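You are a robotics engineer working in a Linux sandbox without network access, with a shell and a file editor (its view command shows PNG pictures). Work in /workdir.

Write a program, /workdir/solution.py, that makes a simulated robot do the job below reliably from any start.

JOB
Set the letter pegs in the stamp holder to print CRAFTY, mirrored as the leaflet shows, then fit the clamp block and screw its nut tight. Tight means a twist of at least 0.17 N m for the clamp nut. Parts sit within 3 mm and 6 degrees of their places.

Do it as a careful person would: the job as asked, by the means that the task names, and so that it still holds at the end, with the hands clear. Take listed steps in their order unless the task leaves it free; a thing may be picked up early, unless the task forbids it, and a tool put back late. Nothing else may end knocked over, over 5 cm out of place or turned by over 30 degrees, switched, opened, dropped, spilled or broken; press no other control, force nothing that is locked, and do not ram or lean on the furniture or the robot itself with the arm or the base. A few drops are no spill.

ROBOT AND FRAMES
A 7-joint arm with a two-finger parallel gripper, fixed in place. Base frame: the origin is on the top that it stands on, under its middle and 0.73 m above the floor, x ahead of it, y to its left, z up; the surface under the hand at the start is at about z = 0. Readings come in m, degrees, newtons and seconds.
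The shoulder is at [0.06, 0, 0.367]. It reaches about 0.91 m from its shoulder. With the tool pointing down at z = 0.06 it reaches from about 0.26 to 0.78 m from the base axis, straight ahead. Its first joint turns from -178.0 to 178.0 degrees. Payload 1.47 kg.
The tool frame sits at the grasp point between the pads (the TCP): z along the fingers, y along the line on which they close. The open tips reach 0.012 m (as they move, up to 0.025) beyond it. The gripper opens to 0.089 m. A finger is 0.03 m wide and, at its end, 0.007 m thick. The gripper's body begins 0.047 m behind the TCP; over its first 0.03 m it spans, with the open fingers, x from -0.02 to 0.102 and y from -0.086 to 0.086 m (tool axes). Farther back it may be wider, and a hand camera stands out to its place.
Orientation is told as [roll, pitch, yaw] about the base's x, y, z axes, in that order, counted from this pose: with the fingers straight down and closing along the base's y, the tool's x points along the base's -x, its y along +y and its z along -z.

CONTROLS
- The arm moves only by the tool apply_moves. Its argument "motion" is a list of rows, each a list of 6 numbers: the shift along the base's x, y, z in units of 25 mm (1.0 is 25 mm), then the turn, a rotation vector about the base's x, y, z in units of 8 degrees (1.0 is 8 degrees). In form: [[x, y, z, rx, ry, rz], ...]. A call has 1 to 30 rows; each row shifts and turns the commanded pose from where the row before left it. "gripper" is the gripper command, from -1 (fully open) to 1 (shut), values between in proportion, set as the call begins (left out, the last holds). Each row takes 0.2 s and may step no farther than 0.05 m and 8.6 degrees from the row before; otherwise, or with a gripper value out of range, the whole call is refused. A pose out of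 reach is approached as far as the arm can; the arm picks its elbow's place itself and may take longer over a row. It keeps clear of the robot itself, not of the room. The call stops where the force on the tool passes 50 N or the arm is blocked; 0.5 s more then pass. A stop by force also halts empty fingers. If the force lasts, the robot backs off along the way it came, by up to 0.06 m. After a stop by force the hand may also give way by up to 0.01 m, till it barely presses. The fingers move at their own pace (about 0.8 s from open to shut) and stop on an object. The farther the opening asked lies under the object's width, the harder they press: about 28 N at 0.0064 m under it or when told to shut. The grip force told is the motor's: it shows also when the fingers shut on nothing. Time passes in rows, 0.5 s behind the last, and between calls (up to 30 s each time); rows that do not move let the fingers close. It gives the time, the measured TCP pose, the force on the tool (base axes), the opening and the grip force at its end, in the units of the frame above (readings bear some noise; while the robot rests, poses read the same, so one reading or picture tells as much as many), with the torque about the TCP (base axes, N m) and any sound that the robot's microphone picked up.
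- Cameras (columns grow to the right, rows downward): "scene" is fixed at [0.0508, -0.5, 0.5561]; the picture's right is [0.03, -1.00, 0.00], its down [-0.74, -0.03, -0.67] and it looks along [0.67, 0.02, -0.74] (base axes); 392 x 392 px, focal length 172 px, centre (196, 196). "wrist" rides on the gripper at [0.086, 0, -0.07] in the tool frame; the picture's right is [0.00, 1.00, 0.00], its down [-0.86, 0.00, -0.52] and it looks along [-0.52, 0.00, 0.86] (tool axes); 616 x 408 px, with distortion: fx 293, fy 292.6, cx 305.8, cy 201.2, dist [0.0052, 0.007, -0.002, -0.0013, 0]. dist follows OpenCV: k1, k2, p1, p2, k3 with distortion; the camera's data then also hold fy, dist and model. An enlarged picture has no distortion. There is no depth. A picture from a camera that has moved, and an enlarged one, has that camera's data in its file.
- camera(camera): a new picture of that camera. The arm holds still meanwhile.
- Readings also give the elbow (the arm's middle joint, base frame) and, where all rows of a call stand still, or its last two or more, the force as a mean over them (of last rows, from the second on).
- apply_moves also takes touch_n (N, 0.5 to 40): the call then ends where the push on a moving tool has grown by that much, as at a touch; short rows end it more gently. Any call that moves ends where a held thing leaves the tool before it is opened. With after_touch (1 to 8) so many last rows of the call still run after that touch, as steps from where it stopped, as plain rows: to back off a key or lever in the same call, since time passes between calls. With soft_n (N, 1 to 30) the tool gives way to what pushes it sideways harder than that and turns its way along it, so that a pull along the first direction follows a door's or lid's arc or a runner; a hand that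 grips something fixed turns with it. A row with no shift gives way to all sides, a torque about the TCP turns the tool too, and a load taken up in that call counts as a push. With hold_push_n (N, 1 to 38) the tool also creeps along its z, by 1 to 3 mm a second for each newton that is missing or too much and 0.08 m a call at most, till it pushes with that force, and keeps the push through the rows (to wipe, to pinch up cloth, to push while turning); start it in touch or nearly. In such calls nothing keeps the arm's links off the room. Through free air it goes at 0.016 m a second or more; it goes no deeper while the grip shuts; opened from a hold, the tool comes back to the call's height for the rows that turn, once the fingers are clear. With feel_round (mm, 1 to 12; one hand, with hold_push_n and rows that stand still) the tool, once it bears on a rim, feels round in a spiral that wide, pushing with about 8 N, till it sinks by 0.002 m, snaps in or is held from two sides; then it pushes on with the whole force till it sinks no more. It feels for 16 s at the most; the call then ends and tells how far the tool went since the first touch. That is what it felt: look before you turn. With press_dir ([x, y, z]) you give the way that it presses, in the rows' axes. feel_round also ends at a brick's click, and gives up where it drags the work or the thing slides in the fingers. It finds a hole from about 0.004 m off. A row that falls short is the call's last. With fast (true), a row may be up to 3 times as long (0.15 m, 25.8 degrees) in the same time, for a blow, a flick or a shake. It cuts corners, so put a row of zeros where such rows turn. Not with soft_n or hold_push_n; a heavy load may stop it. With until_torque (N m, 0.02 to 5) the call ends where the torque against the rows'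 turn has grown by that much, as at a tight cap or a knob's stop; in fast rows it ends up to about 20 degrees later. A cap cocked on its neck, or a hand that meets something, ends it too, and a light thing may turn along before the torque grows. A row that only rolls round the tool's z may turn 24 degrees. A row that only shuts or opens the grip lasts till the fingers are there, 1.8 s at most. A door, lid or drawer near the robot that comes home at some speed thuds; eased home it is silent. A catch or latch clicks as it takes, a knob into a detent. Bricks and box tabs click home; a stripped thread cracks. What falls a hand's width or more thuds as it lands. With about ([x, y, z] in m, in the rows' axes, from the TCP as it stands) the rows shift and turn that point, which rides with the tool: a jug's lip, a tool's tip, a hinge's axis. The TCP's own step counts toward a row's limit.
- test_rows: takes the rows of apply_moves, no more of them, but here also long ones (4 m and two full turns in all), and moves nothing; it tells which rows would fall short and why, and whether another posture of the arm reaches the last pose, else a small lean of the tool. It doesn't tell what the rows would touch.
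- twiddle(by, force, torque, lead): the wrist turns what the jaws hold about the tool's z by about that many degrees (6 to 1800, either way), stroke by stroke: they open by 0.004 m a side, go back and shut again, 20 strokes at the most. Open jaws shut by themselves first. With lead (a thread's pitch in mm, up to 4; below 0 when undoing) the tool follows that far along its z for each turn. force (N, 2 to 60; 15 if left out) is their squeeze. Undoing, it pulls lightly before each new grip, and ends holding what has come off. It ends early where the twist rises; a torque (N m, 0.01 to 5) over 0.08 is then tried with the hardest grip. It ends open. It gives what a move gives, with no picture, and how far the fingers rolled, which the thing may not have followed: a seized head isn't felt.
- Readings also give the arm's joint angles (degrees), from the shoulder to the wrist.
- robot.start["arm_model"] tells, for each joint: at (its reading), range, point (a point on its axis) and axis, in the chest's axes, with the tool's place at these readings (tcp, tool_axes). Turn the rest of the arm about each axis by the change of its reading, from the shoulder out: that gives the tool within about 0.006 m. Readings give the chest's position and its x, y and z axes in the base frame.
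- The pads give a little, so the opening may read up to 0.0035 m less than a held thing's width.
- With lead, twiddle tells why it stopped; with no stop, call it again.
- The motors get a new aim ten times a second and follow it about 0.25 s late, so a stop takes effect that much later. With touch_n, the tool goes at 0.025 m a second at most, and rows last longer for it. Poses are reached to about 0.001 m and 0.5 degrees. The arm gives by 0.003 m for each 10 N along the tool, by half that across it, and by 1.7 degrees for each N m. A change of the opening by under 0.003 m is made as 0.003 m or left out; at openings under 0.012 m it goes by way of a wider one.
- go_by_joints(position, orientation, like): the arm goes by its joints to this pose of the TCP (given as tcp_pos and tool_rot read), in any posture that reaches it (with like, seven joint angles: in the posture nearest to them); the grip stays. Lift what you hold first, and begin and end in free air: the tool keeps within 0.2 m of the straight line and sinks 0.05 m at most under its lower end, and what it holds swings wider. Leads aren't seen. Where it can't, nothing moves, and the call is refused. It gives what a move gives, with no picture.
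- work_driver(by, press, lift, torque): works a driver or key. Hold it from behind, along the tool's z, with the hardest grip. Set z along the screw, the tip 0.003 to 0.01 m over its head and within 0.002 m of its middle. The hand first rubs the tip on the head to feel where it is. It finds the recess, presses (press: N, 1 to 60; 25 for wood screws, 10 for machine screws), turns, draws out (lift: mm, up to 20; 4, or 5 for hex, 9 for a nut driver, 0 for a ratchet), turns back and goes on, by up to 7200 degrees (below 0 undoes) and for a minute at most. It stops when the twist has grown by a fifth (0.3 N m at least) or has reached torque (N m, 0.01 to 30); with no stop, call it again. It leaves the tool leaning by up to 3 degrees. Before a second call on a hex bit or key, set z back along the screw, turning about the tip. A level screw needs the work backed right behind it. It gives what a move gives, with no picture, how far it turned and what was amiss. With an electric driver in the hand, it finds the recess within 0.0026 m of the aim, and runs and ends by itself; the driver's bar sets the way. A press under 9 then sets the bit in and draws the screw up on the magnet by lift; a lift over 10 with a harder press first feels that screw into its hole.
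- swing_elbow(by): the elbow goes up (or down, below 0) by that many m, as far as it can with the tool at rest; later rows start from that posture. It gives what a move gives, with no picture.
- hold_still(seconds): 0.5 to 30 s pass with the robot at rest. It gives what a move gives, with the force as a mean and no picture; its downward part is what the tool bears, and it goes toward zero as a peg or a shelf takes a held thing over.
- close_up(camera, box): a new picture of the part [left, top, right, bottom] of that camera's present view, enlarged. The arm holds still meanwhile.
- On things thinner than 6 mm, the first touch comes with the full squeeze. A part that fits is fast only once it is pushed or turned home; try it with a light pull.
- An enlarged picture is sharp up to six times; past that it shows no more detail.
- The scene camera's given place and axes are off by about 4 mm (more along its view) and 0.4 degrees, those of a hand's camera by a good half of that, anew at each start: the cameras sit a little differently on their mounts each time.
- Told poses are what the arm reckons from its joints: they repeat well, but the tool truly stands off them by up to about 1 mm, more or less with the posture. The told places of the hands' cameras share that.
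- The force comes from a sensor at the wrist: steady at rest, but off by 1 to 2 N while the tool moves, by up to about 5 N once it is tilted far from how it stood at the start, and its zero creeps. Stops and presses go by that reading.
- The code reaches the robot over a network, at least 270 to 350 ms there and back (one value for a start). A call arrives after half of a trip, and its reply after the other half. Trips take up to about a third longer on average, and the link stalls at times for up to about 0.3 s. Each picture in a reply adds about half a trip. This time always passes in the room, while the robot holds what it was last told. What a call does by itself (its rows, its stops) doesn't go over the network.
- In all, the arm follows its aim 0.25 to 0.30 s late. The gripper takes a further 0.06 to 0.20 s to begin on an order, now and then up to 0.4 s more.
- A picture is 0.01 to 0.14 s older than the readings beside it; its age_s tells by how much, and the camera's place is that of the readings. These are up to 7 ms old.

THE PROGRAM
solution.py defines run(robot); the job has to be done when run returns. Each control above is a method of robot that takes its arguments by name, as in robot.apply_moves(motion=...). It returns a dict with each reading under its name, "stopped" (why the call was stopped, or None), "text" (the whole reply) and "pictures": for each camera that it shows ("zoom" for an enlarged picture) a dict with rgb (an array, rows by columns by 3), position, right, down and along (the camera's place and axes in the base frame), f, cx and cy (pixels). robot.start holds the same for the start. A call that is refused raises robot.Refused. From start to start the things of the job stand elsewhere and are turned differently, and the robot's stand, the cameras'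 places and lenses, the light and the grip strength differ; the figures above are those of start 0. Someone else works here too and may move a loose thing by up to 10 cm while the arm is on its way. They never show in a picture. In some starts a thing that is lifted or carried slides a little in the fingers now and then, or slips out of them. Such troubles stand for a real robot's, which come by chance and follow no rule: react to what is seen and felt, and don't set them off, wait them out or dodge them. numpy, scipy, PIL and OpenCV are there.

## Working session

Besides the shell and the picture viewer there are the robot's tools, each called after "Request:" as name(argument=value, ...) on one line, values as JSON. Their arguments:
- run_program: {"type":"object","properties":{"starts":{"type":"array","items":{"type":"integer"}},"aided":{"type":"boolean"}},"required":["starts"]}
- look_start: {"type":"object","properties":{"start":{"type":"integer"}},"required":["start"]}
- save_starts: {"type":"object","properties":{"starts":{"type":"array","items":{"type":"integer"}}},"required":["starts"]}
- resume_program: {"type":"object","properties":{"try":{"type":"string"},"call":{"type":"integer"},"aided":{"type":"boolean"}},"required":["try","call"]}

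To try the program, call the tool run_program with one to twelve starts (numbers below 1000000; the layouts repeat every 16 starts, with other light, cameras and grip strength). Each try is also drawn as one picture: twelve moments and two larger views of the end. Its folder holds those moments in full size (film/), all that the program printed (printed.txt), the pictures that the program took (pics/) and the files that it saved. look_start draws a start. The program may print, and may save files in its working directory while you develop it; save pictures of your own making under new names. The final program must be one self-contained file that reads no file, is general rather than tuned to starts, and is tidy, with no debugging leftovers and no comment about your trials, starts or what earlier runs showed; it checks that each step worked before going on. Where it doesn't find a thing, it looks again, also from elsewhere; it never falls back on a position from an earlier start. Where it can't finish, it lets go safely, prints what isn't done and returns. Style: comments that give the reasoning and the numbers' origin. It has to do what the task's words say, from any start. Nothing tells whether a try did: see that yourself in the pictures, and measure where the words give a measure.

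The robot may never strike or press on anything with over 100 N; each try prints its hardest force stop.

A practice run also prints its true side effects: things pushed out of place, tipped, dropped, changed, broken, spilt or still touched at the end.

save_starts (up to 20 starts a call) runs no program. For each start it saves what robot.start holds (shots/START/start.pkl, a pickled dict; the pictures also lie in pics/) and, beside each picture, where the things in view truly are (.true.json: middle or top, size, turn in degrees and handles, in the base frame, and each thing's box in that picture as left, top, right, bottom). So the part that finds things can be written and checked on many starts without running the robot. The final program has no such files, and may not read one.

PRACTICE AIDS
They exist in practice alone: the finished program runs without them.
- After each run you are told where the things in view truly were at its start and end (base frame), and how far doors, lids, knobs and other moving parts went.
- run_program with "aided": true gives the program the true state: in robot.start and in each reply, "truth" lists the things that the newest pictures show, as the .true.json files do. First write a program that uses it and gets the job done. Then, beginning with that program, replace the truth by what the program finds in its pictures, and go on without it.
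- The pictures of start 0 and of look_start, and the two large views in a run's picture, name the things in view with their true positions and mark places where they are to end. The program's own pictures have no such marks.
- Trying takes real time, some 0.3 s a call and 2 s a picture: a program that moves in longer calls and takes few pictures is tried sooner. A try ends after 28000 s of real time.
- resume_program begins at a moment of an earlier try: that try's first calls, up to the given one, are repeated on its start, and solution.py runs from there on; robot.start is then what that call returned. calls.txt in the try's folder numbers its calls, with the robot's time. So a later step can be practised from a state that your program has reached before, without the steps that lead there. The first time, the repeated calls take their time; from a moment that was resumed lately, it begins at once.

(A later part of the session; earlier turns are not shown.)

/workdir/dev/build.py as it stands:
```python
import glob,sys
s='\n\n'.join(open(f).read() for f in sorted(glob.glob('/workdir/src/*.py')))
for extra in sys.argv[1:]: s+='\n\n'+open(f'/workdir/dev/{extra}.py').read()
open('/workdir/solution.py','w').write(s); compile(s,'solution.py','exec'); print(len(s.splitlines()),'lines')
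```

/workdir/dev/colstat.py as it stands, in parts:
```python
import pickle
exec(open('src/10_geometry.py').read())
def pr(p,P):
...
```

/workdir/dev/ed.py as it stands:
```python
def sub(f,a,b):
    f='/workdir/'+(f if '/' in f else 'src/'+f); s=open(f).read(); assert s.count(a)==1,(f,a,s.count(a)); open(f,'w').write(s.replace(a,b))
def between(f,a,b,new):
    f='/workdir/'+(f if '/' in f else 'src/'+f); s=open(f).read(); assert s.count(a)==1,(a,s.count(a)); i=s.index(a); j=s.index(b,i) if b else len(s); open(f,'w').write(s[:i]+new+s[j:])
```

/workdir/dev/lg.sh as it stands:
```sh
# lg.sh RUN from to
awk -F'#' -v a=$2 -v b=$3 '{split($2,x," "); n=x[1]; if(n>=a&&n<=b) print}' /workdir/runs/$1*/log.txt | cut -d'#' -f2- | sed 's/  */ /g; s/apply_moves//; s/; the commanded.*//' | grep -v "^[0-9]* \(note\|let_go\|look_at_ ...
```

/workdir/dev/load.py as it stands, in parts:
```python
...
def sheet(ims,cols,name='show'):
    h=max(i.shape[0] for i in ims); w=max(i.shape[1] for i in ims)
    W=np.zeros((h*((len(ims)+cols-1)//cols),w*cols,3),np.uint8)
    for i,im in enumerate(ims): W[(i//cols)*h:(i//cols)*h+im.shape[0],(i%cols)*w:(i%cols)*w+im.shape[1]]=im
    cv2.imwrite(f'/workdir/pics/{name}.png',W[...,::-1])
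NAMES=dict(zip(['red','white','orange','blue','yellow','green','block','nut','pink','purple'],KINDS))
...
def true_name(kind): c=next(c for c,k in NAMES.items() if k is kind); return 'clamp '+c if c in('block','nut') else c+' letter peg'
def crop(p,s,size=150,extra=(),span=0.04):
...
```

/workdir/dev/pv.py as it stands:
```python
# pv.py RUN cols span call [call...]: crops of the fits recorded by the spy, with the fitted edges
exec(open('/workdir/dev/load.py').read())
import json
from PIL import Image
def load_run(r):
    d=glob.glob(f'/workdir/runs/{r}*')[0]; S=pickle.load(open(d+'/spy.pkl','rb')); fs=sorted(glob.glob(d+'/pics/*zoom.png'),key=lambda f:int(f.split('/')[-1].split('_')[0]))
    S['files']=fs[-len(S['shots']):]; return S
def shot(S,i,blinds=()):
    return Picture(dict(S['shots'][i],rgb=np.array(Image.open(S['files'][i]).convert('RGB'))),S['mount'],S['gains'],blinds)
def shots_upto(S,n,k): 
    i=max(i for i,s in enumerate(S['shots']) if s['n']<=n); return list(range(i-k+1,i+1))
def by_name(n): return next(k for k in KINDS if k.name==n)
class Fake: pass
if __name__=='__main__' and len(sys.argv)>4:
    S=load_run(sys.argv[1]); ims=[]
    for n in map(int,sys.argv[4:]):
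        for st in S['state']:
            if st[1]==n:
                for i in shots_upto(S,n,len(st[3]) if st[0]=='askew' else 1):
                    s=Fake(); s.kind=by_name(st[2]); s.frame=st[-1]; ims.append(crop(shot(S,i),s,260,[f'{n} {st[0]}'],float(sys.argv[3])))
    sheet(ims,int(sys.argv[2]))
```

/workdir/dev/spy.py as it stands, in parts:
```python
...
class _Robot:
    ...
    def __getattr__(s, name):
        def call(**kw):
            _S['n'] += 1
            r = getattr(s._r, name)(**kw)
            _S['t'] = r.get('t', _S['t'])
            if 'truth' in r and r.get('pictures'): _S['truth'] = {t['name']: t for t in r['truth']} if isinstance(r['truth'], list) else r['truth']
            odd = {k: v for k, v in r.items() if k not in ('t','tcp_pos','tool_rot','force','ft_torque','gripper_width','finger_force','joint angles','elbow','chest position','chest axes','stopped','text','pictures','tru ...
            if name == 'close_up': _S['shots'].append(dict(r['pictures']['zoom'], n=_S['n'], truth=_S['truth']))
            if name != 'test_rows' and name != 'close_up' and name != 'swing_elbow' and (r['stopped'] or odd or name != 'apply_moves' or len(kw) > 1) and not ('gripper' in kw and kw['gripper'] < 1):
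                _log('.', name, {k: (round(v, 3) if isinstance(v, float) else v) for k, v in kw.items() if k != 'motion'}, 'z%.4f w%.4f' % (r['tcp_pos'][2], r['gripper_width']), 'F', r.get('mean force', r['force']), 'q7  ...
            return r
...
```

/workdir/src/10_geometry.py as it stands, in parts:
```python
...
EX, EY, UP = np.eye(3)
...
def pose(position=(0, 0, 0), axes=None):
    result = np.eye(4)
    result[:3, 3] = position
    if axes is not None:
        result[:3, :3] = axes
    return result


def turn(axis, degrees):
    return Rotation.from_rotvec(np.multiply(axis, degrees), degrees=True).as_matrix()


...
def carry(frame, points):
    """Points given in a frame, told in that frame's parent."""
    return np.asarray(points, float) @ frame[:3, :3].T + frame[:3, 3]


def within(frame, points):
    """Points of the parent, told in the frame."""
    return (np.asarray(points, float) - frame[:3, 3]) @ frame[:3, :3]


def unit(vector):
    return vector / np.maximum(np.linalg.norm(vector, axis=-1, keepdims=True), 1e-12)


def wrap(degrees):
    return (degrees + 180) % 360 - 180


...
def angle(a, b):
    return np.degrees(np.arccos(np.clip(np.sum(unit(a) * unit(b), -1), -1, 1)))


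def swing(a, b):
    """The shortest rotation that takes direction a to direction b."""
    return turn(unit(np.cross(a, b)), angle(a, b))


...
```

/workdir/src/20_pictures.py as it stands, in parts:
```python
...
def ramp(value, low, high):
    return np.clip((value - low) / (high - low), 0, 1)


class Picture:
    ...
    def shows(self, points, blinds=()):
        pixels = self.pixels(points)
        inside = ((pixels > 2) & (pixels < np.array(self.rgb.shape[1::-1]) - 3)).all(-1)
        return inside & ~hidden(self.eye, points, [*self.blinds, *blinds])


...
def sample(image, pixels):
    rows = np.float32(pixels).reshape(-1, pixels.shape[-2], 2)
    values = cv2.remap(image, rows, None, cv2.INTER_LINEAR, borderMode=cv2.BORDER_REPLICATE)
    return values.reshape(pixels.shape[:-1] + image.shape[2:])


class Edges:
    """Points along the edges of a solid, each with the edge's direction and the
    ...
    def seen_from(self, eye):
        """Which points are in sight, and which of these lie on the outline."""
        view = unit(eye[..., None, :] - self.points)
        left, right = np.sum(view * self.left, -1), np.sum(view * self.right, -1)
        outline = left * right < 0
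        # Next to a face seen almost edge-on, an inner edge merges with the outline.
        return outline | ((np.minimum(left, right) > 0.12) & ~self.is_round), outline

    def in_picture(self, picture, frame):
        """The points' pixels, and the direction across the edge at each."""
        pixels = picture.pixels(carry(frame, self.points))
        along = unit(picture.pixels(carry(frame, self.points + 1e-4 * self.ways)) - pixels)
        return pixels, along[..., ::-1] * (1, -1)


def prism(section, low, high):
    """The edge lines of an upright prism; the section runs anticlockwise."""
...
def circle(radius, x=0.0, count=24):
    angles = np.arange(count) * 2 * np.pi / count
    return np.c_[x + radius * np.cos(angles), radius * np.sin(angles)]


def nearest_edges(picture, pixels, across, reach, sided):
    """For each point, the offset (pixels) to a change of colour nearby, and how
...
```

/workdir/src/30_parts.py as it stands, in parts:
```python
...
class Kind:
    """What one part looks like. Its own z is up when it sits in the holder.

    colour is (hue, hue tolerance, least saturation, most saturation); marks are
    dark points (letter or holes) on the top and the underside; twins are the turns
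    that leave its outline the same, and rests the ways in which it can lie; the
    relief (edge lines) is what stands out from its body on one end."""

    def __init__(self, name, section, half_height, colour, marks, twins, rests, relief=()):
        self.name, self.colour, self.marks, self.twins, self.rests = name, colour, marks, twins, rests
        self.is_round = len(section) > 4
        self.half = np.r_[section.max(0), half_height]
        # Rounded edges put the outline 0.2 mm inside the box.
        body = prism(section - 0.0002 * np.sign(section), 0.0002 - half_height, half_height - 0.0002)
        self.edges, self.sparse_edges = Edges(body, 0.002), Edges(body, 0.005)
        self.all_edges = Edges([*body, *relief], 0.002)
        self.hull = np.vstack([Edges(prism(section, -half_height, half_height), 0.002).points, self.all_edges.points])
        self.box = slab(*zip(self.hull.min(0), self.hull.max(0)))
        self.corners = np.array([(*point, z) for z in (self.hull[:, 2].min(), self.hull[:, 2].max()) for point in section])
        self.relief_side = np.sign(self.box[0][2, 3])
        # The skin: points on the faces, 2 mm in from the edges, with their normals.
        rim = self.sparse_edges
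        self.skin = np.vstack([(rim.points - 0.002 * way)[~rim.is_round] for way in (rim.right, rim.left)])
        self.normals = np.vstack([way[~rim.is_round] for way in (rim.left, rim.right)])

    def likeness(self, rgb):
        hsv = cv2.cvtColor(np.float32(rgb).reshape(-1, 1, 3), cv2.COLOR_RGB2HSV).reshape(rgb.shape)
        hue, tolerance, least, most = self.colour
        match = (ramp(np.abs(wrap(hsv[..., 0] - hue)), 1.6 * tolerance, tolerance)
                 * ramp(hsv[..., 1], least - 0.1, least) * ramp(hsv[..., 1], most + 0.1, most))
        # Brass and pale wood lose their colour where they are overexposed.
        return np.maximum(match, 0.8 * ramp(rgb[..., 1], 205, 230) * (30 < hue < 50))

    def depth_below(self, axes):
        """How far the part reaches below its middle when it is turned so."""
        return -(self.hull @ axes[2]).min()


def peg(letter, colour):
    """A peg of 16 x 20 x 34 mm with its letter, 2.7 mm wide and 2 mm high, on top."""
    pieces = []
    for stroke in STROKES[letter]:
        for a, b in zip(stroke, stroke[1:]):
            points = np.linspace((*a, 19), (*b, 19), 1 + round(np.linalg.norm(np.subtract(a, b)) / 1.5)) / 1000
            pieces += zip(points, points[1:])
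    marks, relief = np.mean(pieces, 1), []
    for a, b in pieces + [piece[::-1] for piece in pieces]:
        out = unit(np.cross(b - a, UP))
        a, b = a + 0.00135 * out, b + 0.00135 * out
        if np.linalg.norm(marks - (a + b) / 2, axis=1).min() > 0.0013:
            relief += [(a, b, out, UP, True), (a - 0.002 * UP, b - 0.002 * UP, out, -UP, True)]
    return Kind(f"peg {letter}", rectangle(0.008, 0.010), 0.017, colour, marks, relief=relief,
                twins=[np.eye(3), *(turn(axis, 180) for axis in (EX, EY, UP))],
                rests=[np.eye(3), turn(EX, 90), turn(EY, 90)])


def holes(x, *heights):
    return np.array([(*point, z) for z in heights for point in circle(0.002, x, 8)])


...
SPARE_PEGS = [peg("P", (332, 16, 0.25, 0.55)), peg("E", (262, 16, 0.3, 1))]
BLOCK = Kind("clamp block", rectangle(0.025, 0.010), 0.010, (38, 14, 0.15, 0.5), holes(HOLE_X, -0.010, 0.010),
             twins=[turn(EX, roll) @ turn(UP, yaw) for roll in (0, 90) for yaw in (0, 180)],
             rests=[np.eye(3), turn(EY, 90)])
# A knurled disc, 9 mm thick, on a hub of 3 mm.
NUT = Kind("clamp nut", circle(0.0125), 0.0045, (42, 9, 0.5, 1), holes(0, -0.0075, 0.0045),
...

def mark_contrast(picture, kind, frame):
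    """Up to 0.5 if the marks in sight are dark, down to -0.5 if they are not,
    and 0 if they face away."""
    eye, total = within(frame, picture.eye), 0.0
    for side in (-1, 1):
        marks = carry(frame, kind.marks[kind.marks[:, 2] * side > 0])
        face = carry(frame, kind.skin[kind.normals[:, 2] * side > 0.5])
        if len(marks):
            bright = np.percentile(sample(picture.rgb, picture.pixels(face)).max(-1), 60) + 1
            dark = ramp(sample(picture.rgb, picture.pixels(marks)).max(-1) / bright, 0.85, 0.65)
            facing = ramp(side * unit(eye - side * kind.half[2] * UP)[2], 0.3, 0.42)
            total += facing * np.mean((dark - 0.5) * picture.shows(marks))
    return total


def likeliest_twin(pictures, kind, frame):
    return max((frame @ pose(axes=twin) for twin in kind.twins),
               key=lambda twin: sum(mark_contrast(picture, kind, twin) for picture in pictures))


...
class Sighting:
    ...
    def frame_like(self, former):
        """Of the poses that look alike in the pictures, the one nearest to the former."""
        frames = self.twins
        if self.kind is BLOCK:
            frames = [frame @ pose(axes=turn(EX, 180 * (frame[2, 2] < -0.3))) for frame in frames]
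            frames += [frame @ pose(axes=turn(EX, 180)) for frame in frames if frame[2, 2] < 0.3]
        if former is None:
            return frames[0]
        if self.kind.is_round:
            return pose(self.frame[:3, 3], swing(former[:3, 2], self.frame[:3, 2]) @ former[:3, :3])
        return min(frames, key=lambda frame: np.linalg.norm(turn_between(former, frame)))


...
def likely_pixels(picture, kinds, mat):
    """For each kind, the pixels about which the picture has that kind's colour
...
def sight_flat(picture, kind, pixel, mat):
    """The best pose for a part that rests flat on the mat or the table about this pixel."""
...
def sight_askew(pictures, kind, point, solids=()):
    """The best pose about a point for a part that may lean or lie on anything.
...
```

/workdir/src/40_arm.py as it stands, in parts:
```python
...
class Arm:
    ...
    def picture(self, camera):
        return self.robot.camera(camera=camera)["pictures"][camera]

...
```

Request:
run_program(starts=[1,5,6,7], aided=true)

```text
start 1: the program ran to its end; ended at 1 s after 1 calls; force stops 0; side effects: none; picture: runs/019_start1/film.png
truly, at the start (base frame, m): red letter peg middle [0.293, -0.673, 0.01], turned -180.0 degrees; white letter peg middle [0.157, -0.491, 0.024], turned 155.0 degrees; orange letter peg middle [0.352, -0.602, 0.024], turned -128.0 degrees; blue letter peg middle [0.282, -0.069, 0.024], turned -34.0 degrees; yellow letter peg middle [0.204, -0.237, 0.024], turned -16.0 degrees; green letter peg middle [0.388, -0.179, 0.024], turned 149.0 degrees; clamp block middle [0.195, -0.55, 0.016], turned 34.0 degrees; clamp nut middle [0.337, -0.672, 0.006], turned 24.0 degrees; pink letter peg middle [0.21, -0.495, 0.024], turned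 -90.0 degrees; stamp holder middle [0.28, -0.355, 0.033], turned -90.0 degrees; stamp project board middle [0.28, -0.355, 0.007], turned -90.0 degrees; stamp leaflet middle [0.544, -0.327, 0.133], turned -87.0 degrees; purple letter peg middle [0.35, -0.125, 0.024], turned 0.0 degrees
truly, at the end (base frame, m): red letter peg middle [0.293, -0.673, 0.01], turned -180.0 degrees; white letter peg middle [0.157, -0.491, 0.024], turned 155.0 degrees; orange letter peg middle [0.352, -0.602, 0.024], turned -128.0 degrees; blue letter peg middle [0.282, -0.069, 0.024], turned -34.0 degrees; yellow letter peg middle [0.204, -0.237, 0.024], turned -16.0 degrees; green letter peg middle [0.388, -0.179, 0.024], turned 149.0 degrees; clamp block middle [0.195, -0.55, 0.016], turned 34.0 degrees; clamp nut middle [0.337, -0.672, 0.006], turned 24.0 degrees; pink letter peg middle [0.21, -0.495, 0.024], turned -90.0 degrees; stamp holder middle [0.28, -0.355, 0.033], turned -90.0 degrees; stamp project board middle [0.28, -0.355, 0.007], turned -90.0 degrees; stamp leaflet middle [0.544, -0.327, 0.133], turned -87.0 degrees; purple letter peg middle [0.35, -0.125, 0.024], turned 0.0 degrees
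camera(camera=camera)["pictures"][camera]
           ~~~~~~~~~~~~~~~~~^^^^^^^^^^^^^^^
  File "solution.py", line 1886, in call
    _log('.', name, {k: (round(v, 3) if isinstance(v, float) else v) for k, v in kw.items() if k != 'motion'}, 'z%.4f w%.4f' % (r['tcp_pos'][2], r['gripper_width']), 'F', r.get('mean force', r['force']), 'q7 %.0f' % r['joint angles'][6], str(r['stopped'] or '').replace('the force on the tool changed by as much as was asked','touch')[:50], str({k: v for k, v in odd.items() if 'stopped' not in k} or '')[:200])
                                                                                                                                ~^^^^^^^^^^^
KeyError: 'tcp_pos'

t 0 cpu 0 calls 1

start 5: the program ran to its end; ended at 0 s after 1 calls; force stops 0; side effects: none; picture: runs/019_start5/film.png
truly, at the start (base frame, m): red letter peg middle [0.382, -0.652, 0.024], turned -150.0 degrees; white letter peg middle [0.352, -0.507, 0.024], turned -151.0 degrees; orange letter peg middle [0.219, -0.325, 0.024], turned -121.0 degrees; blue letter peg middle [0.375, -0.303, 0.024], turned -56.0 degrees; yellow letter peg middle [0.389, -0.531, 0.024], turned -59.0 degrees; green letter peg middle [0.366, -0.264, 0.024], turned -56.0 degrees; clamp block middle [0.299, -0.133, 0.016], turned 83.0 degrees; clamp nut middle [0.188, -0.45, 0.012], turned 178.0 degrees; stamp leaflet middle [0.567, -0.363, 0.133], turned -93.0 degrees; purple letter peg middle [0.35, -0.175, 0.024], turned 0.0 degrees; stamp holder middle [0.28, -0.405, 0.033], turned -90.0 degrees; stamp project board middle [0.28, -0.405, 0.007], turned -90.0 degrees
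truly, at the end (base frame, m): red letter peg middle [0.382, -0.652, 0.024], turned -150.0 degrees; white letter peg middle [0.352, -0.507, 0.024], turned -151.0 degrees; orange letter peg middle [0.219, -0.325, 0.024], turned -121.0 degrees; blue letter peg middle [0.375, -0.303, 0.024], turned -56.0 degrees; yellow letter peg middle [0.389, -0.531, 0.024], turned -59.0 degrees; green letter peg middle [0.366, -0.264, 0.024], turned -56.0 degrees; clamp block middle [0.299, -0.133, 0.016], turned 83.0 degrees; clamp nut middle [0.188, -0.45, 0.012], turned 178.0 degrees; stamp leaflet middle [0.567, -0.363, 0.133], turned -93.0 degrees; purple letter peg middle [0.35, -0.175, 0.024], turned 0.0 degrees; stamp holder middle [0.28, -0.405, 0.033], turned -90.0 degrees; stamp project board middle [0.28, -0.405, 0.007], turned -90.0 degrees
camera(camera=camera)["pictures"][camera]
           ~~~~~~~~~~~~~~~~~^^^^^^^^^^^^^^^
  File "solution.py", line 1886, in call
    _log('.', name, {k: (round(v, 3) if isinstance(v, float) else v) for k, v in kw.items() if k != 'motion'}, 'z%.4f w%.4f' % (r['tcp_pos'][2], r['gripper_width']), 'F', r.get('mean force', r['force']), 'q7 %.0f' % r['joint angles'][6], str(r['stopped'] or '').replace('the force on the tool changed by as much as was asked','touch')[:50], str({k: v for k, v in odd.items() if 'stopped' not in k} or '')[:200])
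                                                                                                                                ~^^^^^^^^^^^
KeyError: 'tcp_pos'

t 0 cpu 0 calls 1

start 6: the program ran to its end; ended at 0 s after 1 calls; force stops 0; side effects: none; picture: runs/019_start6/film.png
truly, at the start (base frame, m): red letter peg middle [0.48, -0.653, 0.018], turned 167.0 degrees; white letter peg middle [0.355, -0.134, 0.024], turned -129.0 degrees; orange letter peg middle [0.428, -0.401, 0.024], turned 34.0 degrees; blue letter peg middle [0.393, -0.241, 0.024], turned 51.0 degrees; yellow letter peg middle [0.261, -0.32, 0.024], turned 39.0 degrees; green letter peg middle [0.411, -0.46, 0.024], turned -151.0 degrees; clamp block middle [0.342, -0.194, 0.016], turned -122.0 degrees; clamp nut middle [0.206, -0.345, 0.012], turned 10.0 degrees; stamp leaflet middle [0.593, -0.353, 0.133], turned -90.0 degrees; purple letter peg middle [0.4, -0.125, 0.024], turned 0.0 degrees; stamp holder middle [0.33, -0.355, 0.033], turned -90.0 degrees; stamp project board middle [0.33, -0.355, 0.007], turned -90.0 degrees; pink letter peg middle [0.26, -0.495, 0.024], turned -90.0 degrees
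truly, at the end (base frame, m): red letter peg middle [0.48, -0.653, 0.018], turned 167.0 degrees; white letter peg middle [0.355, -0.134, 0.024], turned -129.0 degrees; orange letter peg middle [0.428, -0.401, 0.024], turned 34.0 degrees; blue letter peg middle [0.393, -0.241, 0.024], turned 51.0 degrees; yellow letter peg middle [0.261, -0.32, 0.024], turned 39.0 degrees; green letter peg middle [0.411, -0.46, 0.024], turned -151.0 degrees; clamp block middle [0.342, -0.194, 0.016], turned -122.0 degrees; clamp nut middle [0.206, -0.345, 0.012], turned 10.0 degrees; stamp leaflet middle [0.593, -0.353, 0.133], turned -90.0 degrees; stamp holder middle [0.33, -0.355, 0.033], turned -90.0 degrees; purple letter peg middle [0.4, -0.125, 0.024], turned 0.0 degrees; stamp project board middle [0.33, -0.355, 0.007], turned -90.0 degrees; pink letter peg middle [0.26, -0.495, 0.024], turned -90.0 degrees
camera(camera=camera)["pictures"][camera]
           ~~~~~~~~~~~~~~~~~^^^^^^^^^^^^^^^
  File "solution.py", line 1886, in call
    _log('.', name, {k: (round(v, 3) if isinstance(v, float) else v) for k, v in kw.items() if k != 'motion'}, 'z%.4f w%.4f' % (r['tcp_pos'][2], r['gripper_width']), 'F', r.get('mean force', r['force']), 'q7 %.0f' % r['joint angles'][6], str(r['stopped'] or '').replace('the force on the tool changed by as much as was asked','touch')[:50], str({k: v for k, v in odd.items() if 'stopped' not in k} or '')[:200])
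                                                                                                                                ~^^^^^^^^^^^
KeyError: 'tcp_pos'

t 0 cpu 0 calls 1

start 7: the program ran to its end; ended at 1 s after 1 calls; force stops 0; side effects: none; picture: runs/019_start7/film.png
truly, at the start (base frame, m): red letter peg middle [0.373, 0.293, 0.024], turned 69.0 degrees; orange letter peg middle [0.562, 0.445, 0.018], turned 20.0 degrees; yellow letter peg middle [0.443, 0.205, 0.024], turned -110.0 degrees; green letter peg middle [0.359, 0.394, 0.024], turned 109.0 degrees; clamp block middle [0.384, 0.183, 0.014], turned 113.0 degrees; clamp nut middle [0.203, 0.464, 0.01], turned -170.0 degrees; pink letter peg middle [0.345, 0.26, 0.024], turned 0.0 degrees
truly, at the end (base frame, m): red letter peg middle [0.373, 0.293, 0.024], turned 69.0 degrees; orange letter peg middle [0.562, 0.445, 0.018], turned 20.0 degrees; yellow letter peg middle [0.443, 0.205, 0.024], turned -110.0 degrees; green letter peg middle [0.359, 0.394, 0.024], turned 109.0 degrees; clamp block middle [0.384, 0.183, 0.014], turned 113.0 degrees; clamp nut middle [0.203, 0.464, 0.01], turned -170.0 degrees; pink letter peg middle [0.345, 0.26, 0.024], turned 0.0 degrees
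camera(camera=camera)["pictures"][camera]
           ~~~~~~~~~~~~~~~~~^^^^^^^^^^^^^^^
  File "solution.py", line 1886, in call
    _log('.', name, {k: (round(v, 3) if isinstance(v, float) else v) for k, v in kw.items() if k != 'motion'}, 'z%.4f w%.4f' % (r['tcp_pos'][2], r['gripper_width']), 'F', r.get('mean force', r['force']), 'q7 %.0f' % r['joint angles'][6], str(r['stopped'] or '').replace('the force on the tool changed by as much as was asked','touch')[:50], str({k: v for k, v in odd.items() if 'stopped' not in k} or '')[:200])
                                                                                                                                ~^^^^^^^^^^^
KeyError: 'tcp_pos'

t 0 cpu 0 calls 1
```

```bash
cd /workdir; sed -i "s/if name != 'test_rows' and name != 'close_up'/if name not in ('test_rows','camera') and name != 'close_up'/" dev/spy.py; python dev/build.py spy
```

```text
1945 lines
```

Request:
run_program(starts=[7], aided=true)

```text
start 7: the program ran to its end; ended at 6677 s after 4099 calls; force stops 0; side effects: none; picture: runs/020_start7/film.png
truly, at the start (base frame, m): red letter peg middle [0.373, 0.293, 0.024], turned 69.0 degrees; orange letter peg middle [0.562, 0.445, 0.018], turned 20.0 degrees; yellow letter peg middle [0.443, 0.205, 0.024], turned -110.0 degrees; green letter peg middle [0.359, 0.394, 0.024], turned 109.0 degrees; clamp block middle [0.384, 0.183, 0.014], turned 113.0 degrees; clamp nut middle [0.203, 0.464, 0.01], turned -170.0 degrees; pink letter peg middle [0.345, 0.26, 0.024], turned 0.0 degrees
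truly, at the end (base frame, m): red letter peg middle [0.136, 0.331, 0.046], turned 0.0 degrees; orange letter peg middle [0.168, 0.331, 0.046], turned 0.0 degrees; blue letter peg middle [0.184, 0.331, 0.046], turned 0.0 degrees; yellow letter peg middle [0.2, 0.331, 0.046], turned 0.0 degrees; green letter peg middle [0.216, 0.331, 0.046], turned 0.0 degrees; clamp block middle [0.251, 0.331, 0.038], turned 0.0 degrees; clamp nut middle [0.195, 0.398, 0.019], turned 49.0 degrees; purple letter peg middle [-0.025, 0.4, 0.024], turned 90.0 degrees; stamp holder middle [0.205, 0.331, 0.033], turned 0.0 degrees; stamp leaflet middle [0.213, 0.602, 0.133], turned 2.0 degrees; stamp project board middle [0.205, 0.33, 0.007], turned 0.0 degrees; pink letter peg middle [0.345, 0.26, 0.024], turned 0.0 degrees
Setback: clamp nut is not in the fingers.
Setback: the way was cut short (stopped in row 5: the held thing left the tool; the commanded pose is now the measured one).
While freeing the hand: clamp nut is not in the fingers.
Setback: clamp nut is not seen in the same place twice.
Setback: clamp nut is not seen in the same place twice.
Setback: clamp nut is not seen in the same place twice.
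Setback: clamp nut is not seen in the same place twice.
Setback: clamp nut is not seen in the same place twice.
Setback: clamp nut is not seen in the same place twice.
Setback: clamp nut is not seen in the same place twice.
Setback: clamp nut is not seen in the same place twice.
Setback: clamp nut is not seen in the same place twice.
Setback: clamp nut is not seen in the same place twice.
Setback: clamp nut is not seen in the same place twice.
Setback: clamp nut is not seen in the same place twice.
Setback: clamp nut is not seen in the same place twice.
Setback: clamp nut is not seen in the same place twice.
Setback: clamp nut is not seen in the same place twice.
Setback: clamp nut is not seen in the same place twice.
Setback: clamp nut is not seen in the same place twice.
Setback: clamp nut is not seen in the same place twice.
Stopped: too much has gone wrong. Not done: clamp nut.
t 6677 cpu 871 calls 4099
```

```bash
cd /workdir; python dev/rep.py 20 | cut -c1-700; n=$(grep -m1 "pick clamp nut" runs/020*/log.txt | sed 's/.*#\([0-9]*\).*/\1/'); sh dev/lg.sh 020 $n $((n+135)) | cut -c1-150 | head -80
```

```text
020_start7 6674.7 s: #31 make_out clamp block; #40 make_out clamp nut; #237 nut turni 25 p0; #244 nut ~ held 0.67; #257 !! clamp nut is not in the fingers; #260 search clamp nut; #286 !! the way was cut short (stopped in row 5: the held thing l; #288 search clamp nut; #304 ~ askew x3 clamp nut 0.54 [  95.; #304 search clamp nut; #312 search clamp nut; #316 make_out clamp nut; #326 ~ askew x3 clamp nut -0.03 [35. ; #338 ~ askew x3 clamp nut 0.08 [38. 2; #352 ~ askew x3 clamp nut 0.51 [  89.; #352 search clamp nut; #360 search clamp nut; #373 ~ askew x3 clamp nut 0.53 [  93.; #373 search clamp nut; #381 search clamp nut; #395 ~ askew x3 clamp nut 0.51 [  90.; #395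 search clamp nut; #399 make_o
223 ~ seated 0.85 [100. 100. 1. 0. 56.]
223 = True [-0.8 0.6 0. ] err [-0.4 -0.4 -0.1] dyaw -0.2 tilt 0/0
223 pick clamp nut
223 examine clamp nut
232 ~ askew x3 clamp nut 0.92 [ 92. 90. 4. 100. 100.] at [ -1.9 135.6 11.8] err [-0.5 -0.9 0.6] dyaw -179.8 tilt 39/39
237 = clamp nut 0.99 at [ -1.5 135.4 11.8] err [ 0. -1. 0.6] dyaw 178.6 tilt 39/39
237 = turning w 25 hold [10. 0. 19.9] pitch 0
239 .  {'touch_n': 5} z0.0315 w0.0385 F [0.47, 0.08, 0.36] q7 147 
240 .  {'gripper': 1.0} z0.0315 w0.0240 F [0.42, 0.0, 0.41] q7 147 
241 .  {'touch_n': 12} z0.1065 w0.0240 F [0.33, -0.07, 0.14] q7 151 
241 set_down
241 bring_over_spot
244 ~ held 0.67 [ 74. 88. 0. 0. 100.] was [ 9.9 0. 19.7] true [11.5 -0.5 21.3]
244 = hold [ 9.9 0. 19.7] swivel -39.0 err [-0.3 -0.5 0.8] dyaw 177.8 tilt 0/1
244 = peg E 0.78 at [-230.3 70. 23. ] err [0. 0.1 0. ] dyaw 1.5 tilt 0/0
246 .  {'touch_n': 4} z0.0359 w0.0240 F [-0.05, -2.24, 7.04] q7 27 stopped in row 4: touch
249 pick clamp nut
253 = clamp nut 0.76 at [-140.1 90.8 13.5] err [ 0.2 -0.3 0. ] dyaw 177.8 tilt 0/0
253 = fitting w 25 hold [ 0. 0. 21.9] pitch 0
255 .  {'touch_n': 5} z0.0359 w0.0385 F [0.26, 0.12, 0.35] q7 34 
256 .  {'gripper': 1.0} z0.0359 w0.0245 F [0.31, 0.0, 0.46] q7 34 
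257 .  {'touch_n': 12} z0.0958 w0.0000 F [0.4, -0.4, 0.1] q7 33 stopped in row 2: the held thing left the tool; th 
257 !! clamp nut is not in the fingers
257 recover
260 search clamp nut
264 = peg E 0.86 at [-229.6 69.5 23. ] err [ 0.7 -0.4 0. ] dyaw 0.6 tilt 0/0
264 review
267 ~ seated 0.98 [98. 98. 0. 50. 68.]
267 = True [0. 0.5 0. ] err [ 0.7 -0.6 -0.1] dyaw -0.1 tilt 0/0
267 ~ seated 1.00 [100. 100. 3. 50. 74.]
267 = True [-0.2 0.5 0. ] err [ 0.4 -0.6 -0.1] dyaw -0.1 tilt 0/0
267 ~ seated 0.88 [84. 89. 1. 50. 84.]
267 = True [-0.9 0.5 0. ] err [-0.3 -0.7 -0.1] dyaw -0.1 tilt 1/0
267 ~ seated 0.95 [ 91. 100. 0. 50. 93.]
267 = True [-1.1 0.5 0. ] err [-0.5 -0.7 -0.1] dyaw -0.1 tilt 1/0
267 ~ seated 0.91 [ 91. 92. 15. 50. 100.]
267 = True [-1.1 -0. 0. ] err [-0.5 -1.2 -0.1] dyaw -0.1 tilt 0/0
267 ~ seated 0.94 [ 91. 96. 0. 50. 100.]
267 = True [-0.5 0.4 0. ] err [ 0.1 -0.9 -0.1] dyaw -0.1 tilt 1/0
267 ~ seated 0.88 [ 99. 100. 22. 19. 95.]
267 = True [-1.5 0.3 0. ] err [-0.9 -1. -0.1] dyaw -0.1 tilt 0/0
267 pick clamp nut
267 examine clamp nut
276 ~ askew x3 clamp nut 0.75 [ 88. 77. 0. 29. 100.] at [-162. 120. 11.3] err [ 0.4 -0.1 -2.2] dyaw 89.0 tilt 0/180
280 = clamp nut 0.93 at [-161.1 120.9 13.5] err [1.3 0.8 0. ] dyaw -149.4 tilt 0/180
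280 = fitting w 25 hold [ 0. 0. 21.9] pitch 0
282 .  {'touch_n': 5} z0.0354 w0.0387 F [0.48, 0.12, 0.34] q7 32 
283 .  {'gripper': 1.0} z0.0354 w0.0240 F [0.36, 0.07, 0.34] q7 32 
284 .  {'touch_n': 12} z0.1023 w0.0240 F [0.36, 0.03, -0.28] q7 37 
284 fit_nut clamp nut
286 .  {} z0.1030 w0.0000 F [0.1, 0.1, 0.0] q7 3 stopped in row 5: the held thing left the tool; th 
286 !! the way was cut short (stopped in row 5: the held thing left the tool
286 !! the way was cut short (stopped in row 5: the held thing left the tool
286 recover
288 search clamp nut
292 = clamp nut 0.68 at [-12.1 69.4 18.5] err [-0.7 -0.1 -0.5] dyaw 0.1 tilt 90/90
292 review
295 ~ seated 0.99 [100. 98. 0. 50. 68.]
295 = True [0.1 0.5 0. ] err [ 0.5 -0.5 -0.1] dyaw -0.1 tilt 0/0
295 ~ seated 1.00 [100. 100. 3. 50. 75.]
295 = True [-0.2 0.5 0. ] err [ 0.2 -0.5 -0.1] dyaw -0.1 tilt 0/0
295 ~ seated 0.93 [93. 90. 1. 50. 85.]
295 = True [-0.9 0.6 0. ] err [-0.5 -0.5 -0.1] dyaw -0.1 tilt 2/0
295 ~ seated 0.96 [ 93. 100. 0. 50. 93.]
295 = True [-0.9 0.5 0. ] err [-0.5 -0.6 -0.1] dyaw -0.1 tilt 1/0
295 ~ seated 0.91 [ 95. 87. 22. 50. 100.]
295 = True [-1. 0. 0.] err [-0.6 -1.1 -0.1] dyaw -0.1 tilt 0/0
295 ~ seated 0.96 [96. 95. 0. 50. 99.]
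295 = True [-0.8 0.4 0. ] err [-0.4 -0.7 -0.1] dyaw -0.1 tilt 0/0
295 ~ seated 0.88 [100. 100. 22. 19. 95.]
295 = True [-1.5 0.4 0. ] err [-1.1 -0.8 -0.1] dyaw -0.1 tilt 0/0
295 pick clamp nut
295 examine clamp nut
304 ~ askew x3 clamp nut 0.54 [ 95. 57. 3. -100. 100.] at [-11.4 69.4 19.3] err [ 0. -0. 0.3] dyaw 179.1 tilt 89/90
304 search clamp nut
308 = clamp nut 0.68 at [-11.7 69.2 18.5] err [-0.3 -0.3 -0.5] dyaw -0.2 tilt 90/90
312 search clamp nut
316 make_out clamp nut
316 ~ askew x1 clamp nut 0.43 [ 64. 37. 34. 0. 100.] at [ 5.1 22.1 51.9] err [ 15.3 -47.8 33.5] dyaw -66.8 tilt 113/90
316 ~ askew x1 clamp nut 0.44 [ 68. 32. 27. 0. 100.] at [12.6 22.1 51.7] err [ 22.8 -47.8 33.3] dyaw -9.3 tilt 114/90
```

```bash
cd /workdir; python dev/pv.py 020 3 0.025 232 276 304
```

```text
(no output)
```

View /workdir/pics/show.png

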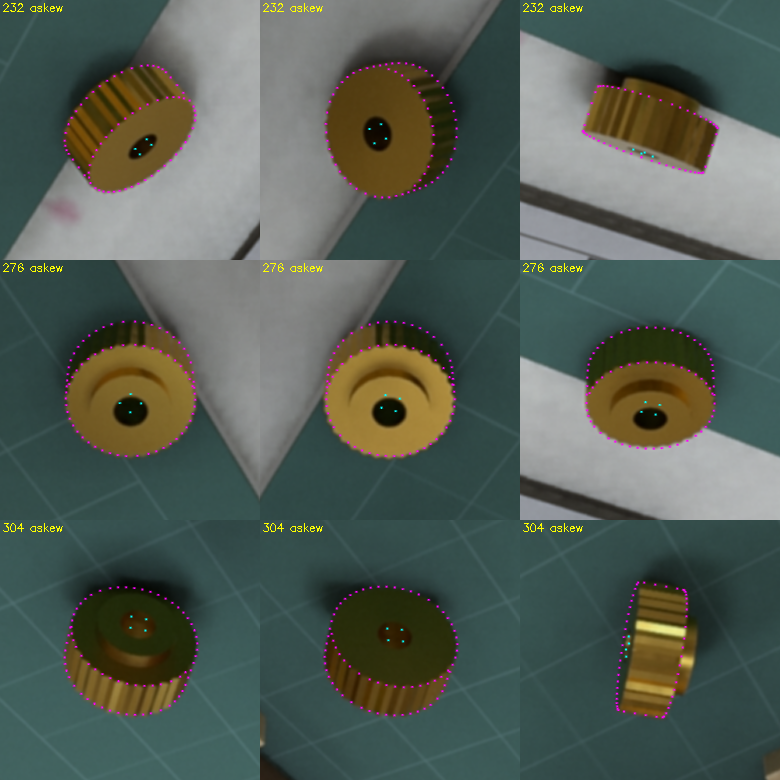

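```bash
cd /workdir; cat dev/t_survey.py | head -40; cat > /tmp/e7.py <<'E'
exec(open('/workdir/dev/ed.py').read())
sub('30_parts.py','''    colour is (hue, hue tolerance, least saturation, most saturation); marks are
''','''    colours are (hue, hue tolerance, least saturation, most saturation); marks are
''')
sub('30_parts.py','''half_height, colour, marks, twins, rests, relief=()):
        self.name, self.colour, self.marks, self.twins, self.rests = name, colour, marks, twins, rests''','''half_height, colours, marks, twins, rests, relief=()):
        self.name, self.colours, self.marks, self.twins, self.rests = name, colours, marks, twins, rests''')
between('30_parts.py','        hue, tolerance, least, most = self.colour','    def depth_below','''        match = np.max([ramp(np.abs(wrap(hsv[..., 0] - hue)), 1.6 * tolerance, tolerance)
                        * ramp(hsv[..., 1], least - 0.1, least) * ramp(hsv[..., 1], most + 0.1, most)
                        for hue, tolerance, least, most in self.colours], 0)
        # Brass and pale wood lose their colour where they are overexposed.
        return np.maximum(match, 0.8 * ramp(rgb[..., 1], 205, 230) * (30 < self.colours[0][0] < 50))

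''')
sub('30_parts.py','0.017, colour, marks, relief=relief,','0.017, [colour], marks, relief=relief,')
sub('30_parts.py','0.010, (38, 14, 0.15, 0.5), holes(','0.010, [(38, 14, 0.15, 0.5)], holes(')
between('30_parts.py','# A knurled disc, 9 mm thick','ORDER = ','''# A knurled disc, 9 mm thick, on a hub of 3 mm. It looks olive where it mirrors the mat.
HUB_LINES = prism(circle(0.007), -0.0075, -0.0045)[1::3]
HUB_EDGES = Edges(HUB_LINES, 0.002)
NUT = Kind("clamp nut", circle(0.0125), 0.0045, [(42, 9, 0.5, 1), (70, 18, 0.5, 1)], holes(0, -0.0075, 0.0045),
           twins=[np.eye(3), turn(EX, 180)], rests=[turn(EX, roll) for roll in (0, 90, 180)], relief=HUB_LINES)
''')
between('30_parts.py','def mark_contrast(','def likeliest_twin(','''def hub_contrast(picture, frame):
    """Above 0 if the edge of the nut's hub shows where it should, and below 0 if not."""
    seen = HUB_EDGES.seen_from(within(frame, picture.eye))[0] & picture.shows(
        carry(frame, HUB_EDGES.points), [(frame, NUT.half)])
    if not seen.any():
        return 0.0
    pixels, across = (each[seen] for each in HUB_EDGES.in_picture(picture, frame))
    return np.sum(nearest_edges(picture, pixels, across, 1.5, sided=False)[1] - 0.3) / len(seen)


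def mark_contrast(picture, kind, frame):
    """Up to 0.5 if the marks in sight are dark, down to -0.5 if they are not,
    and 0 if they face away."""
    eye, total = within(frame, picture.eye), hub_contrast(picture, frame) if kind is NUT else 0.0
    for side in (-1, 1):
        marks = carry(frame, kind.marks[kind.marks[:, 2] * side > 0])
        face = carry(frame, kind.skin[kind.normals[:, 2] * side > 0.5])
        # A face of the nut that mirrors the mat is no brighter than its hole.
        if len(marks) and (kind is not NUT or side * frame[2, 2] > 0.5):
            bright = np.percentile(sample(picture.rgb, picture.pixels(face)).max(-1), 60) + 1
            dark = ramp(sample(picture.rgb, picture.pixels(marks)).max(-1) / bright, 0.85, 0.65)
            facing = ramp(side * unit(eye - side * kind.half[2] * UP)[2], 0.3, 0.42)
            total += facing * np.mean((dark - 0.5) * picture.shows(marks))
    return total


''')
sub('30_parts.py','''        if self.kind.is_round:
            return pose(self.frame[:3, 3], swing(former[:3, 2], self.frame[:3, 2]) @ former[:3, :3])
''','''        if self.kind.is_round:
            frames = [pose(frame[:3, 3], swing(former[:3, 2], frame[:3, 2]) @ former[:3, :3]) for frame in frames]
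''')
sub('10_geometry.py','''    return turn(unit(np.cross(a, b)), angle(a, b))''','''    return turn(unit(np.cross(a, b + 1e-9 * np.array([1, 2, 3]))), angle(a, b))''')
E
python /tmp/e7.py; cat > dev/t_redo.py <<'E'
# t_redo.py RUN call...: repeats recorded fits with the present source; 'n:NAME' runs sight_parts on the shot of call n
exec(open('/workdir/dev/pv.py').read().split("if __name__")[0])
S=load_run(sys.argv[1]); mat=S['holder'].copy(); mat[2,3]=0; ims=[]
def say(tag,s,i):
    T=S['shots'][i]['truth'].get(true_name(s.kind)); marks=[sum(mark_contrast(p,s.kind,s.frame@pose(axes=t)) for p in s.pictures) for t in s.kind.twins]
    print(tag,s.kind.name,'%.2f'%s.score,np.round(s.terms*100),'marks',np.round(marks,2),'tilt %.0f'%angle(s.frame[:3,2],UP),T and (T['tilt'],np.round((s.frame[:3,3]-T['centre'])*1e3,1)))
    ims.extend(crop(p,s,200,[str(tag)],0.03) for p in s.pictures)
for a in sys.argv[2:]:
    if ':' in a:
        n,name=a.split(':'); i=shots_upto(S,int(n),1)[0]; k=NAMES[name]; p=shot(S,i); T=S['shots'][i]['truth'][true_name(k)]
        for kk,px in likely_pixels(p,[k],mat):
            if np.linalg.norm(px-p.pixels(T['centre']))<60: say(n,sight_flat(p,k,px,mat),i); break
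        continue
    for st in S['state']:
        if st[1]==int(a):
            k=by_name(st[2])
            if st[0]=='askew':
                I=shots_upto(S,st[1],len(st[3])); s=sight_askew([shot(S,i,b) for i,b in zip(I,st[4])],k,*st[5])
            else:
                I=shots_upto(S,st[1],1); s={'held':sight_held,'seated':sight_seated}[st[0]](shot(S,I[0],st[4]),k,*st[5])
            say(a,s,I[-1])
sheet(ims,6)
E
python dev/t_redo.py 020 232 276 304 352 373 244 253:nut 280:nut 292:nut 312:nut 360:nut
```

```text
exec(open('/workdir/dev/load.py').read())
C=pickle.load(open('/workdir/data/calib.pkl','rb')); ims=[]
for n in map(int,sys.argv[1:]) if len(sys.argv)>1 else range(16):
    d=data(n); h,mount,g=C[n]; mat=h.copy(); mat[2,3]=0; t0=time.time()
    T=d['truth']['stamp leaflet']; B=Bench(mat); B.holder=h; B.leaflet=flat_pose(*T['centre'][:2],0,T['yaw'])@pose((0,-.1,0))
    pics=[Picture(p,mount,g,B.furniture()+B.holder_boxes()+moved(p['tool'],finger_boxes(p['opening']))) for p in d['pics'] if p['tag']=='survey']
    F=sight_parts(pics,KINDS,mat,{}); line=f'{n} {time.time()-t0:.1f}s '
    for k in KINDS:
        T=d['truth'][true_name(k)]; c=np.array(T['centre'])
        if k not in F: line+=f' MISSING {k.name}'; continue
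        s=F[k]; e=np.linalg.norm(s.frame[:3,3]-c)*1e3; tilt=angle(s.frame[:3,2],UP); dy=wrap(heading(s.frame[:3,0])-T['yaw'])*(k is not NUT and T['tilt']<45)
        if k is BLOCK: tilt=min(tilt,180-tilt)
        if e>4.5 or abs(tilt-T['tilt'])>6 or abs(dy)>6 or s.score<.75:
            line+=f' [{k.name} e{e:.0f} tilt{tilt:.0f}/{T["tilt"]} dy{dy:.0f} s{s.score:.2f}]'; ims.append(crop(None,s,180,[f'{n} {k.name} {s.score:.2f}']))
    print(line,'worst %.2f'%min(s.score for s in F.values()))
if ims: sheet(ims[:50],10)
232 clamp nut 0.93 [ 91.  95.   4. 132. 100.] marks [ 1.32 -0.5 ] tilt 39 (39, array([-0.4,  0.1,  1.8]))
276 clamp nut 0.81 [ 67.  98.   0. 130. 100.] marks [1.3  0.28] tilt 180 (180, array([ 0.4, -0.1, -0.8]))
304 clamp nut 0.93 [ 96.  95.   3.  41. 100.] marks [ 0.41 -0.39] tilt 90 (90, array([-1.1,  1. ,  0.4]))
352 clamp nut 0.89 [ 89.  97.   4.  38. 100.] marks [ 0.38 -0.37] tilt 89 (90, array([-1.3,  1. ,  0.6]))
373 clamp nut 0.94 [ 92.  97.   3.  47. 100.] marks [ 0.47 -0.37] tilt 89 (90, array([-1.2,  1.1,  0.5]))
244 clamp nut 0.76 [ 74.  88.   0.  29. 100.] marks [0.29 0.26] tilt 1 (1, array([-0.3, -0. ,  1.9]))
253 clamp nut 0.78 [ 94.  37.   0.  50. 100.] marks [ 0.5  -0.04] tilt 0 (0, array([ 0.2, -0.4,  1.5]))
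280 clamp nut 0.95 [ 93.  98.   0.  47. 100.] marks [0.47 0.43] tilt 180 (180, array([1.3, 0.8, 1.5]))
292 clamp nut 0.78 [ 96.  51.   9.  35. 100.] marks [ 0.35 -0.14] tilt 90 (90, array([-1.7,  1. , -0.5]))
312 clamp nut 0.84 [ 98. 100.   0.   0. 100.] marks [ 0.   -0.21] tilt 90 (90, array([-0.6,  0.5, -0.5]))
360 clamp nut 0.84 [ 97. 100.   0.   0. 100.] marks [ 0.  -0.2] tilt 90 (90, array([-0.5,  0.2, -0.5]))
```

```bash
cd /workdir; cat > /tmp/e8.py <<'E'
exec(open('/workdir/dev/ed.py').read())
between('30_parts.py','def hub_contrast(','def mark_contrast(','''def hub_contrast(picture, frame):
    """Up to 0.5 if the near edge of the nut's hub shows where it should, and down to -0.5 if not."""
    facing = np.sum(unit(within(frame, picture.eye) - HUB_EDGES.points) * HUB_EDGES.left, -1) > 0.15
    seen = facing & picture.shows(carry(frame, HUB_EDGES.points), [(frame, NUT.half)])
    if not seen.any():
        return 0.0
    pixels, across = (each[seen] for each in HUB_EDGES.in_picture(picture, frame))
    return np.sum(nearest_edges(picture, pixels, across, 2, sided=False)[1] - 0.5) / max(seen.sum(), 8)


''')
E
python /tmp/e8.py; python dev/t_redo.py 020 232 276 304 244 253:nut 280:nut 292:nut 312:nut 360:nut
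```

```text
232 clamp nut 0.93 [ 91.  95.   4. 150. 100.] marks [ 1.5  -1.43] tilt 39 (39, array([-0.4,  0.1,  1.8]))
276 clamp nut 0.81 [ 67.  98.   0. 283. 100.] marks [2.83 0.28] tilt 180 (180, array([ 0.4, -0.1, -0.8]))
304 clamp nut 0.96 [ 95.  97.   3.  77. 100.] marks [ 0.77 -0.78] tilt 90 (90, array([-1.1,  1. ,  0.3]))
244 clamp nut 0.82 [ 74.  88.   0.  50. 100.] marks [0.5 0.4] tilt 1 (1, array([-0.3, -0. ,  1.9]))
253 clamp nut 0.78 [ 94.  37.   0.  50. 100.] marks [ 0.5  -0.26] tilt 0 (0, array([ 0.2, -0.4,  1.5]))
280 clamp nut 0.96 [ 94.  98.   0. 100. 100.] marks [1.  0.4] tilt 180 (180, array([ 0.2, -0.3, -1.5]))
292 clamp nut 0.82 [ 96.  51.   9.  50. 100.] marks [ 0.5  -0.38] tilt 90 (90, array([-1.7,  1. , -0.5]))
312 clamp nut 0.84 [ 98. 100.   0.   0. 100.] marks [ 0.   -0.26] tilt 90 (90, array([-0.6,  0.5, -0.5]))
360 clamp nut 0.84 [ 97. 100.   0.   0. 100.] marks [ 0.   -0.26] tilt 90 (90, array([-0.5,  0.2, -0.5]))
```

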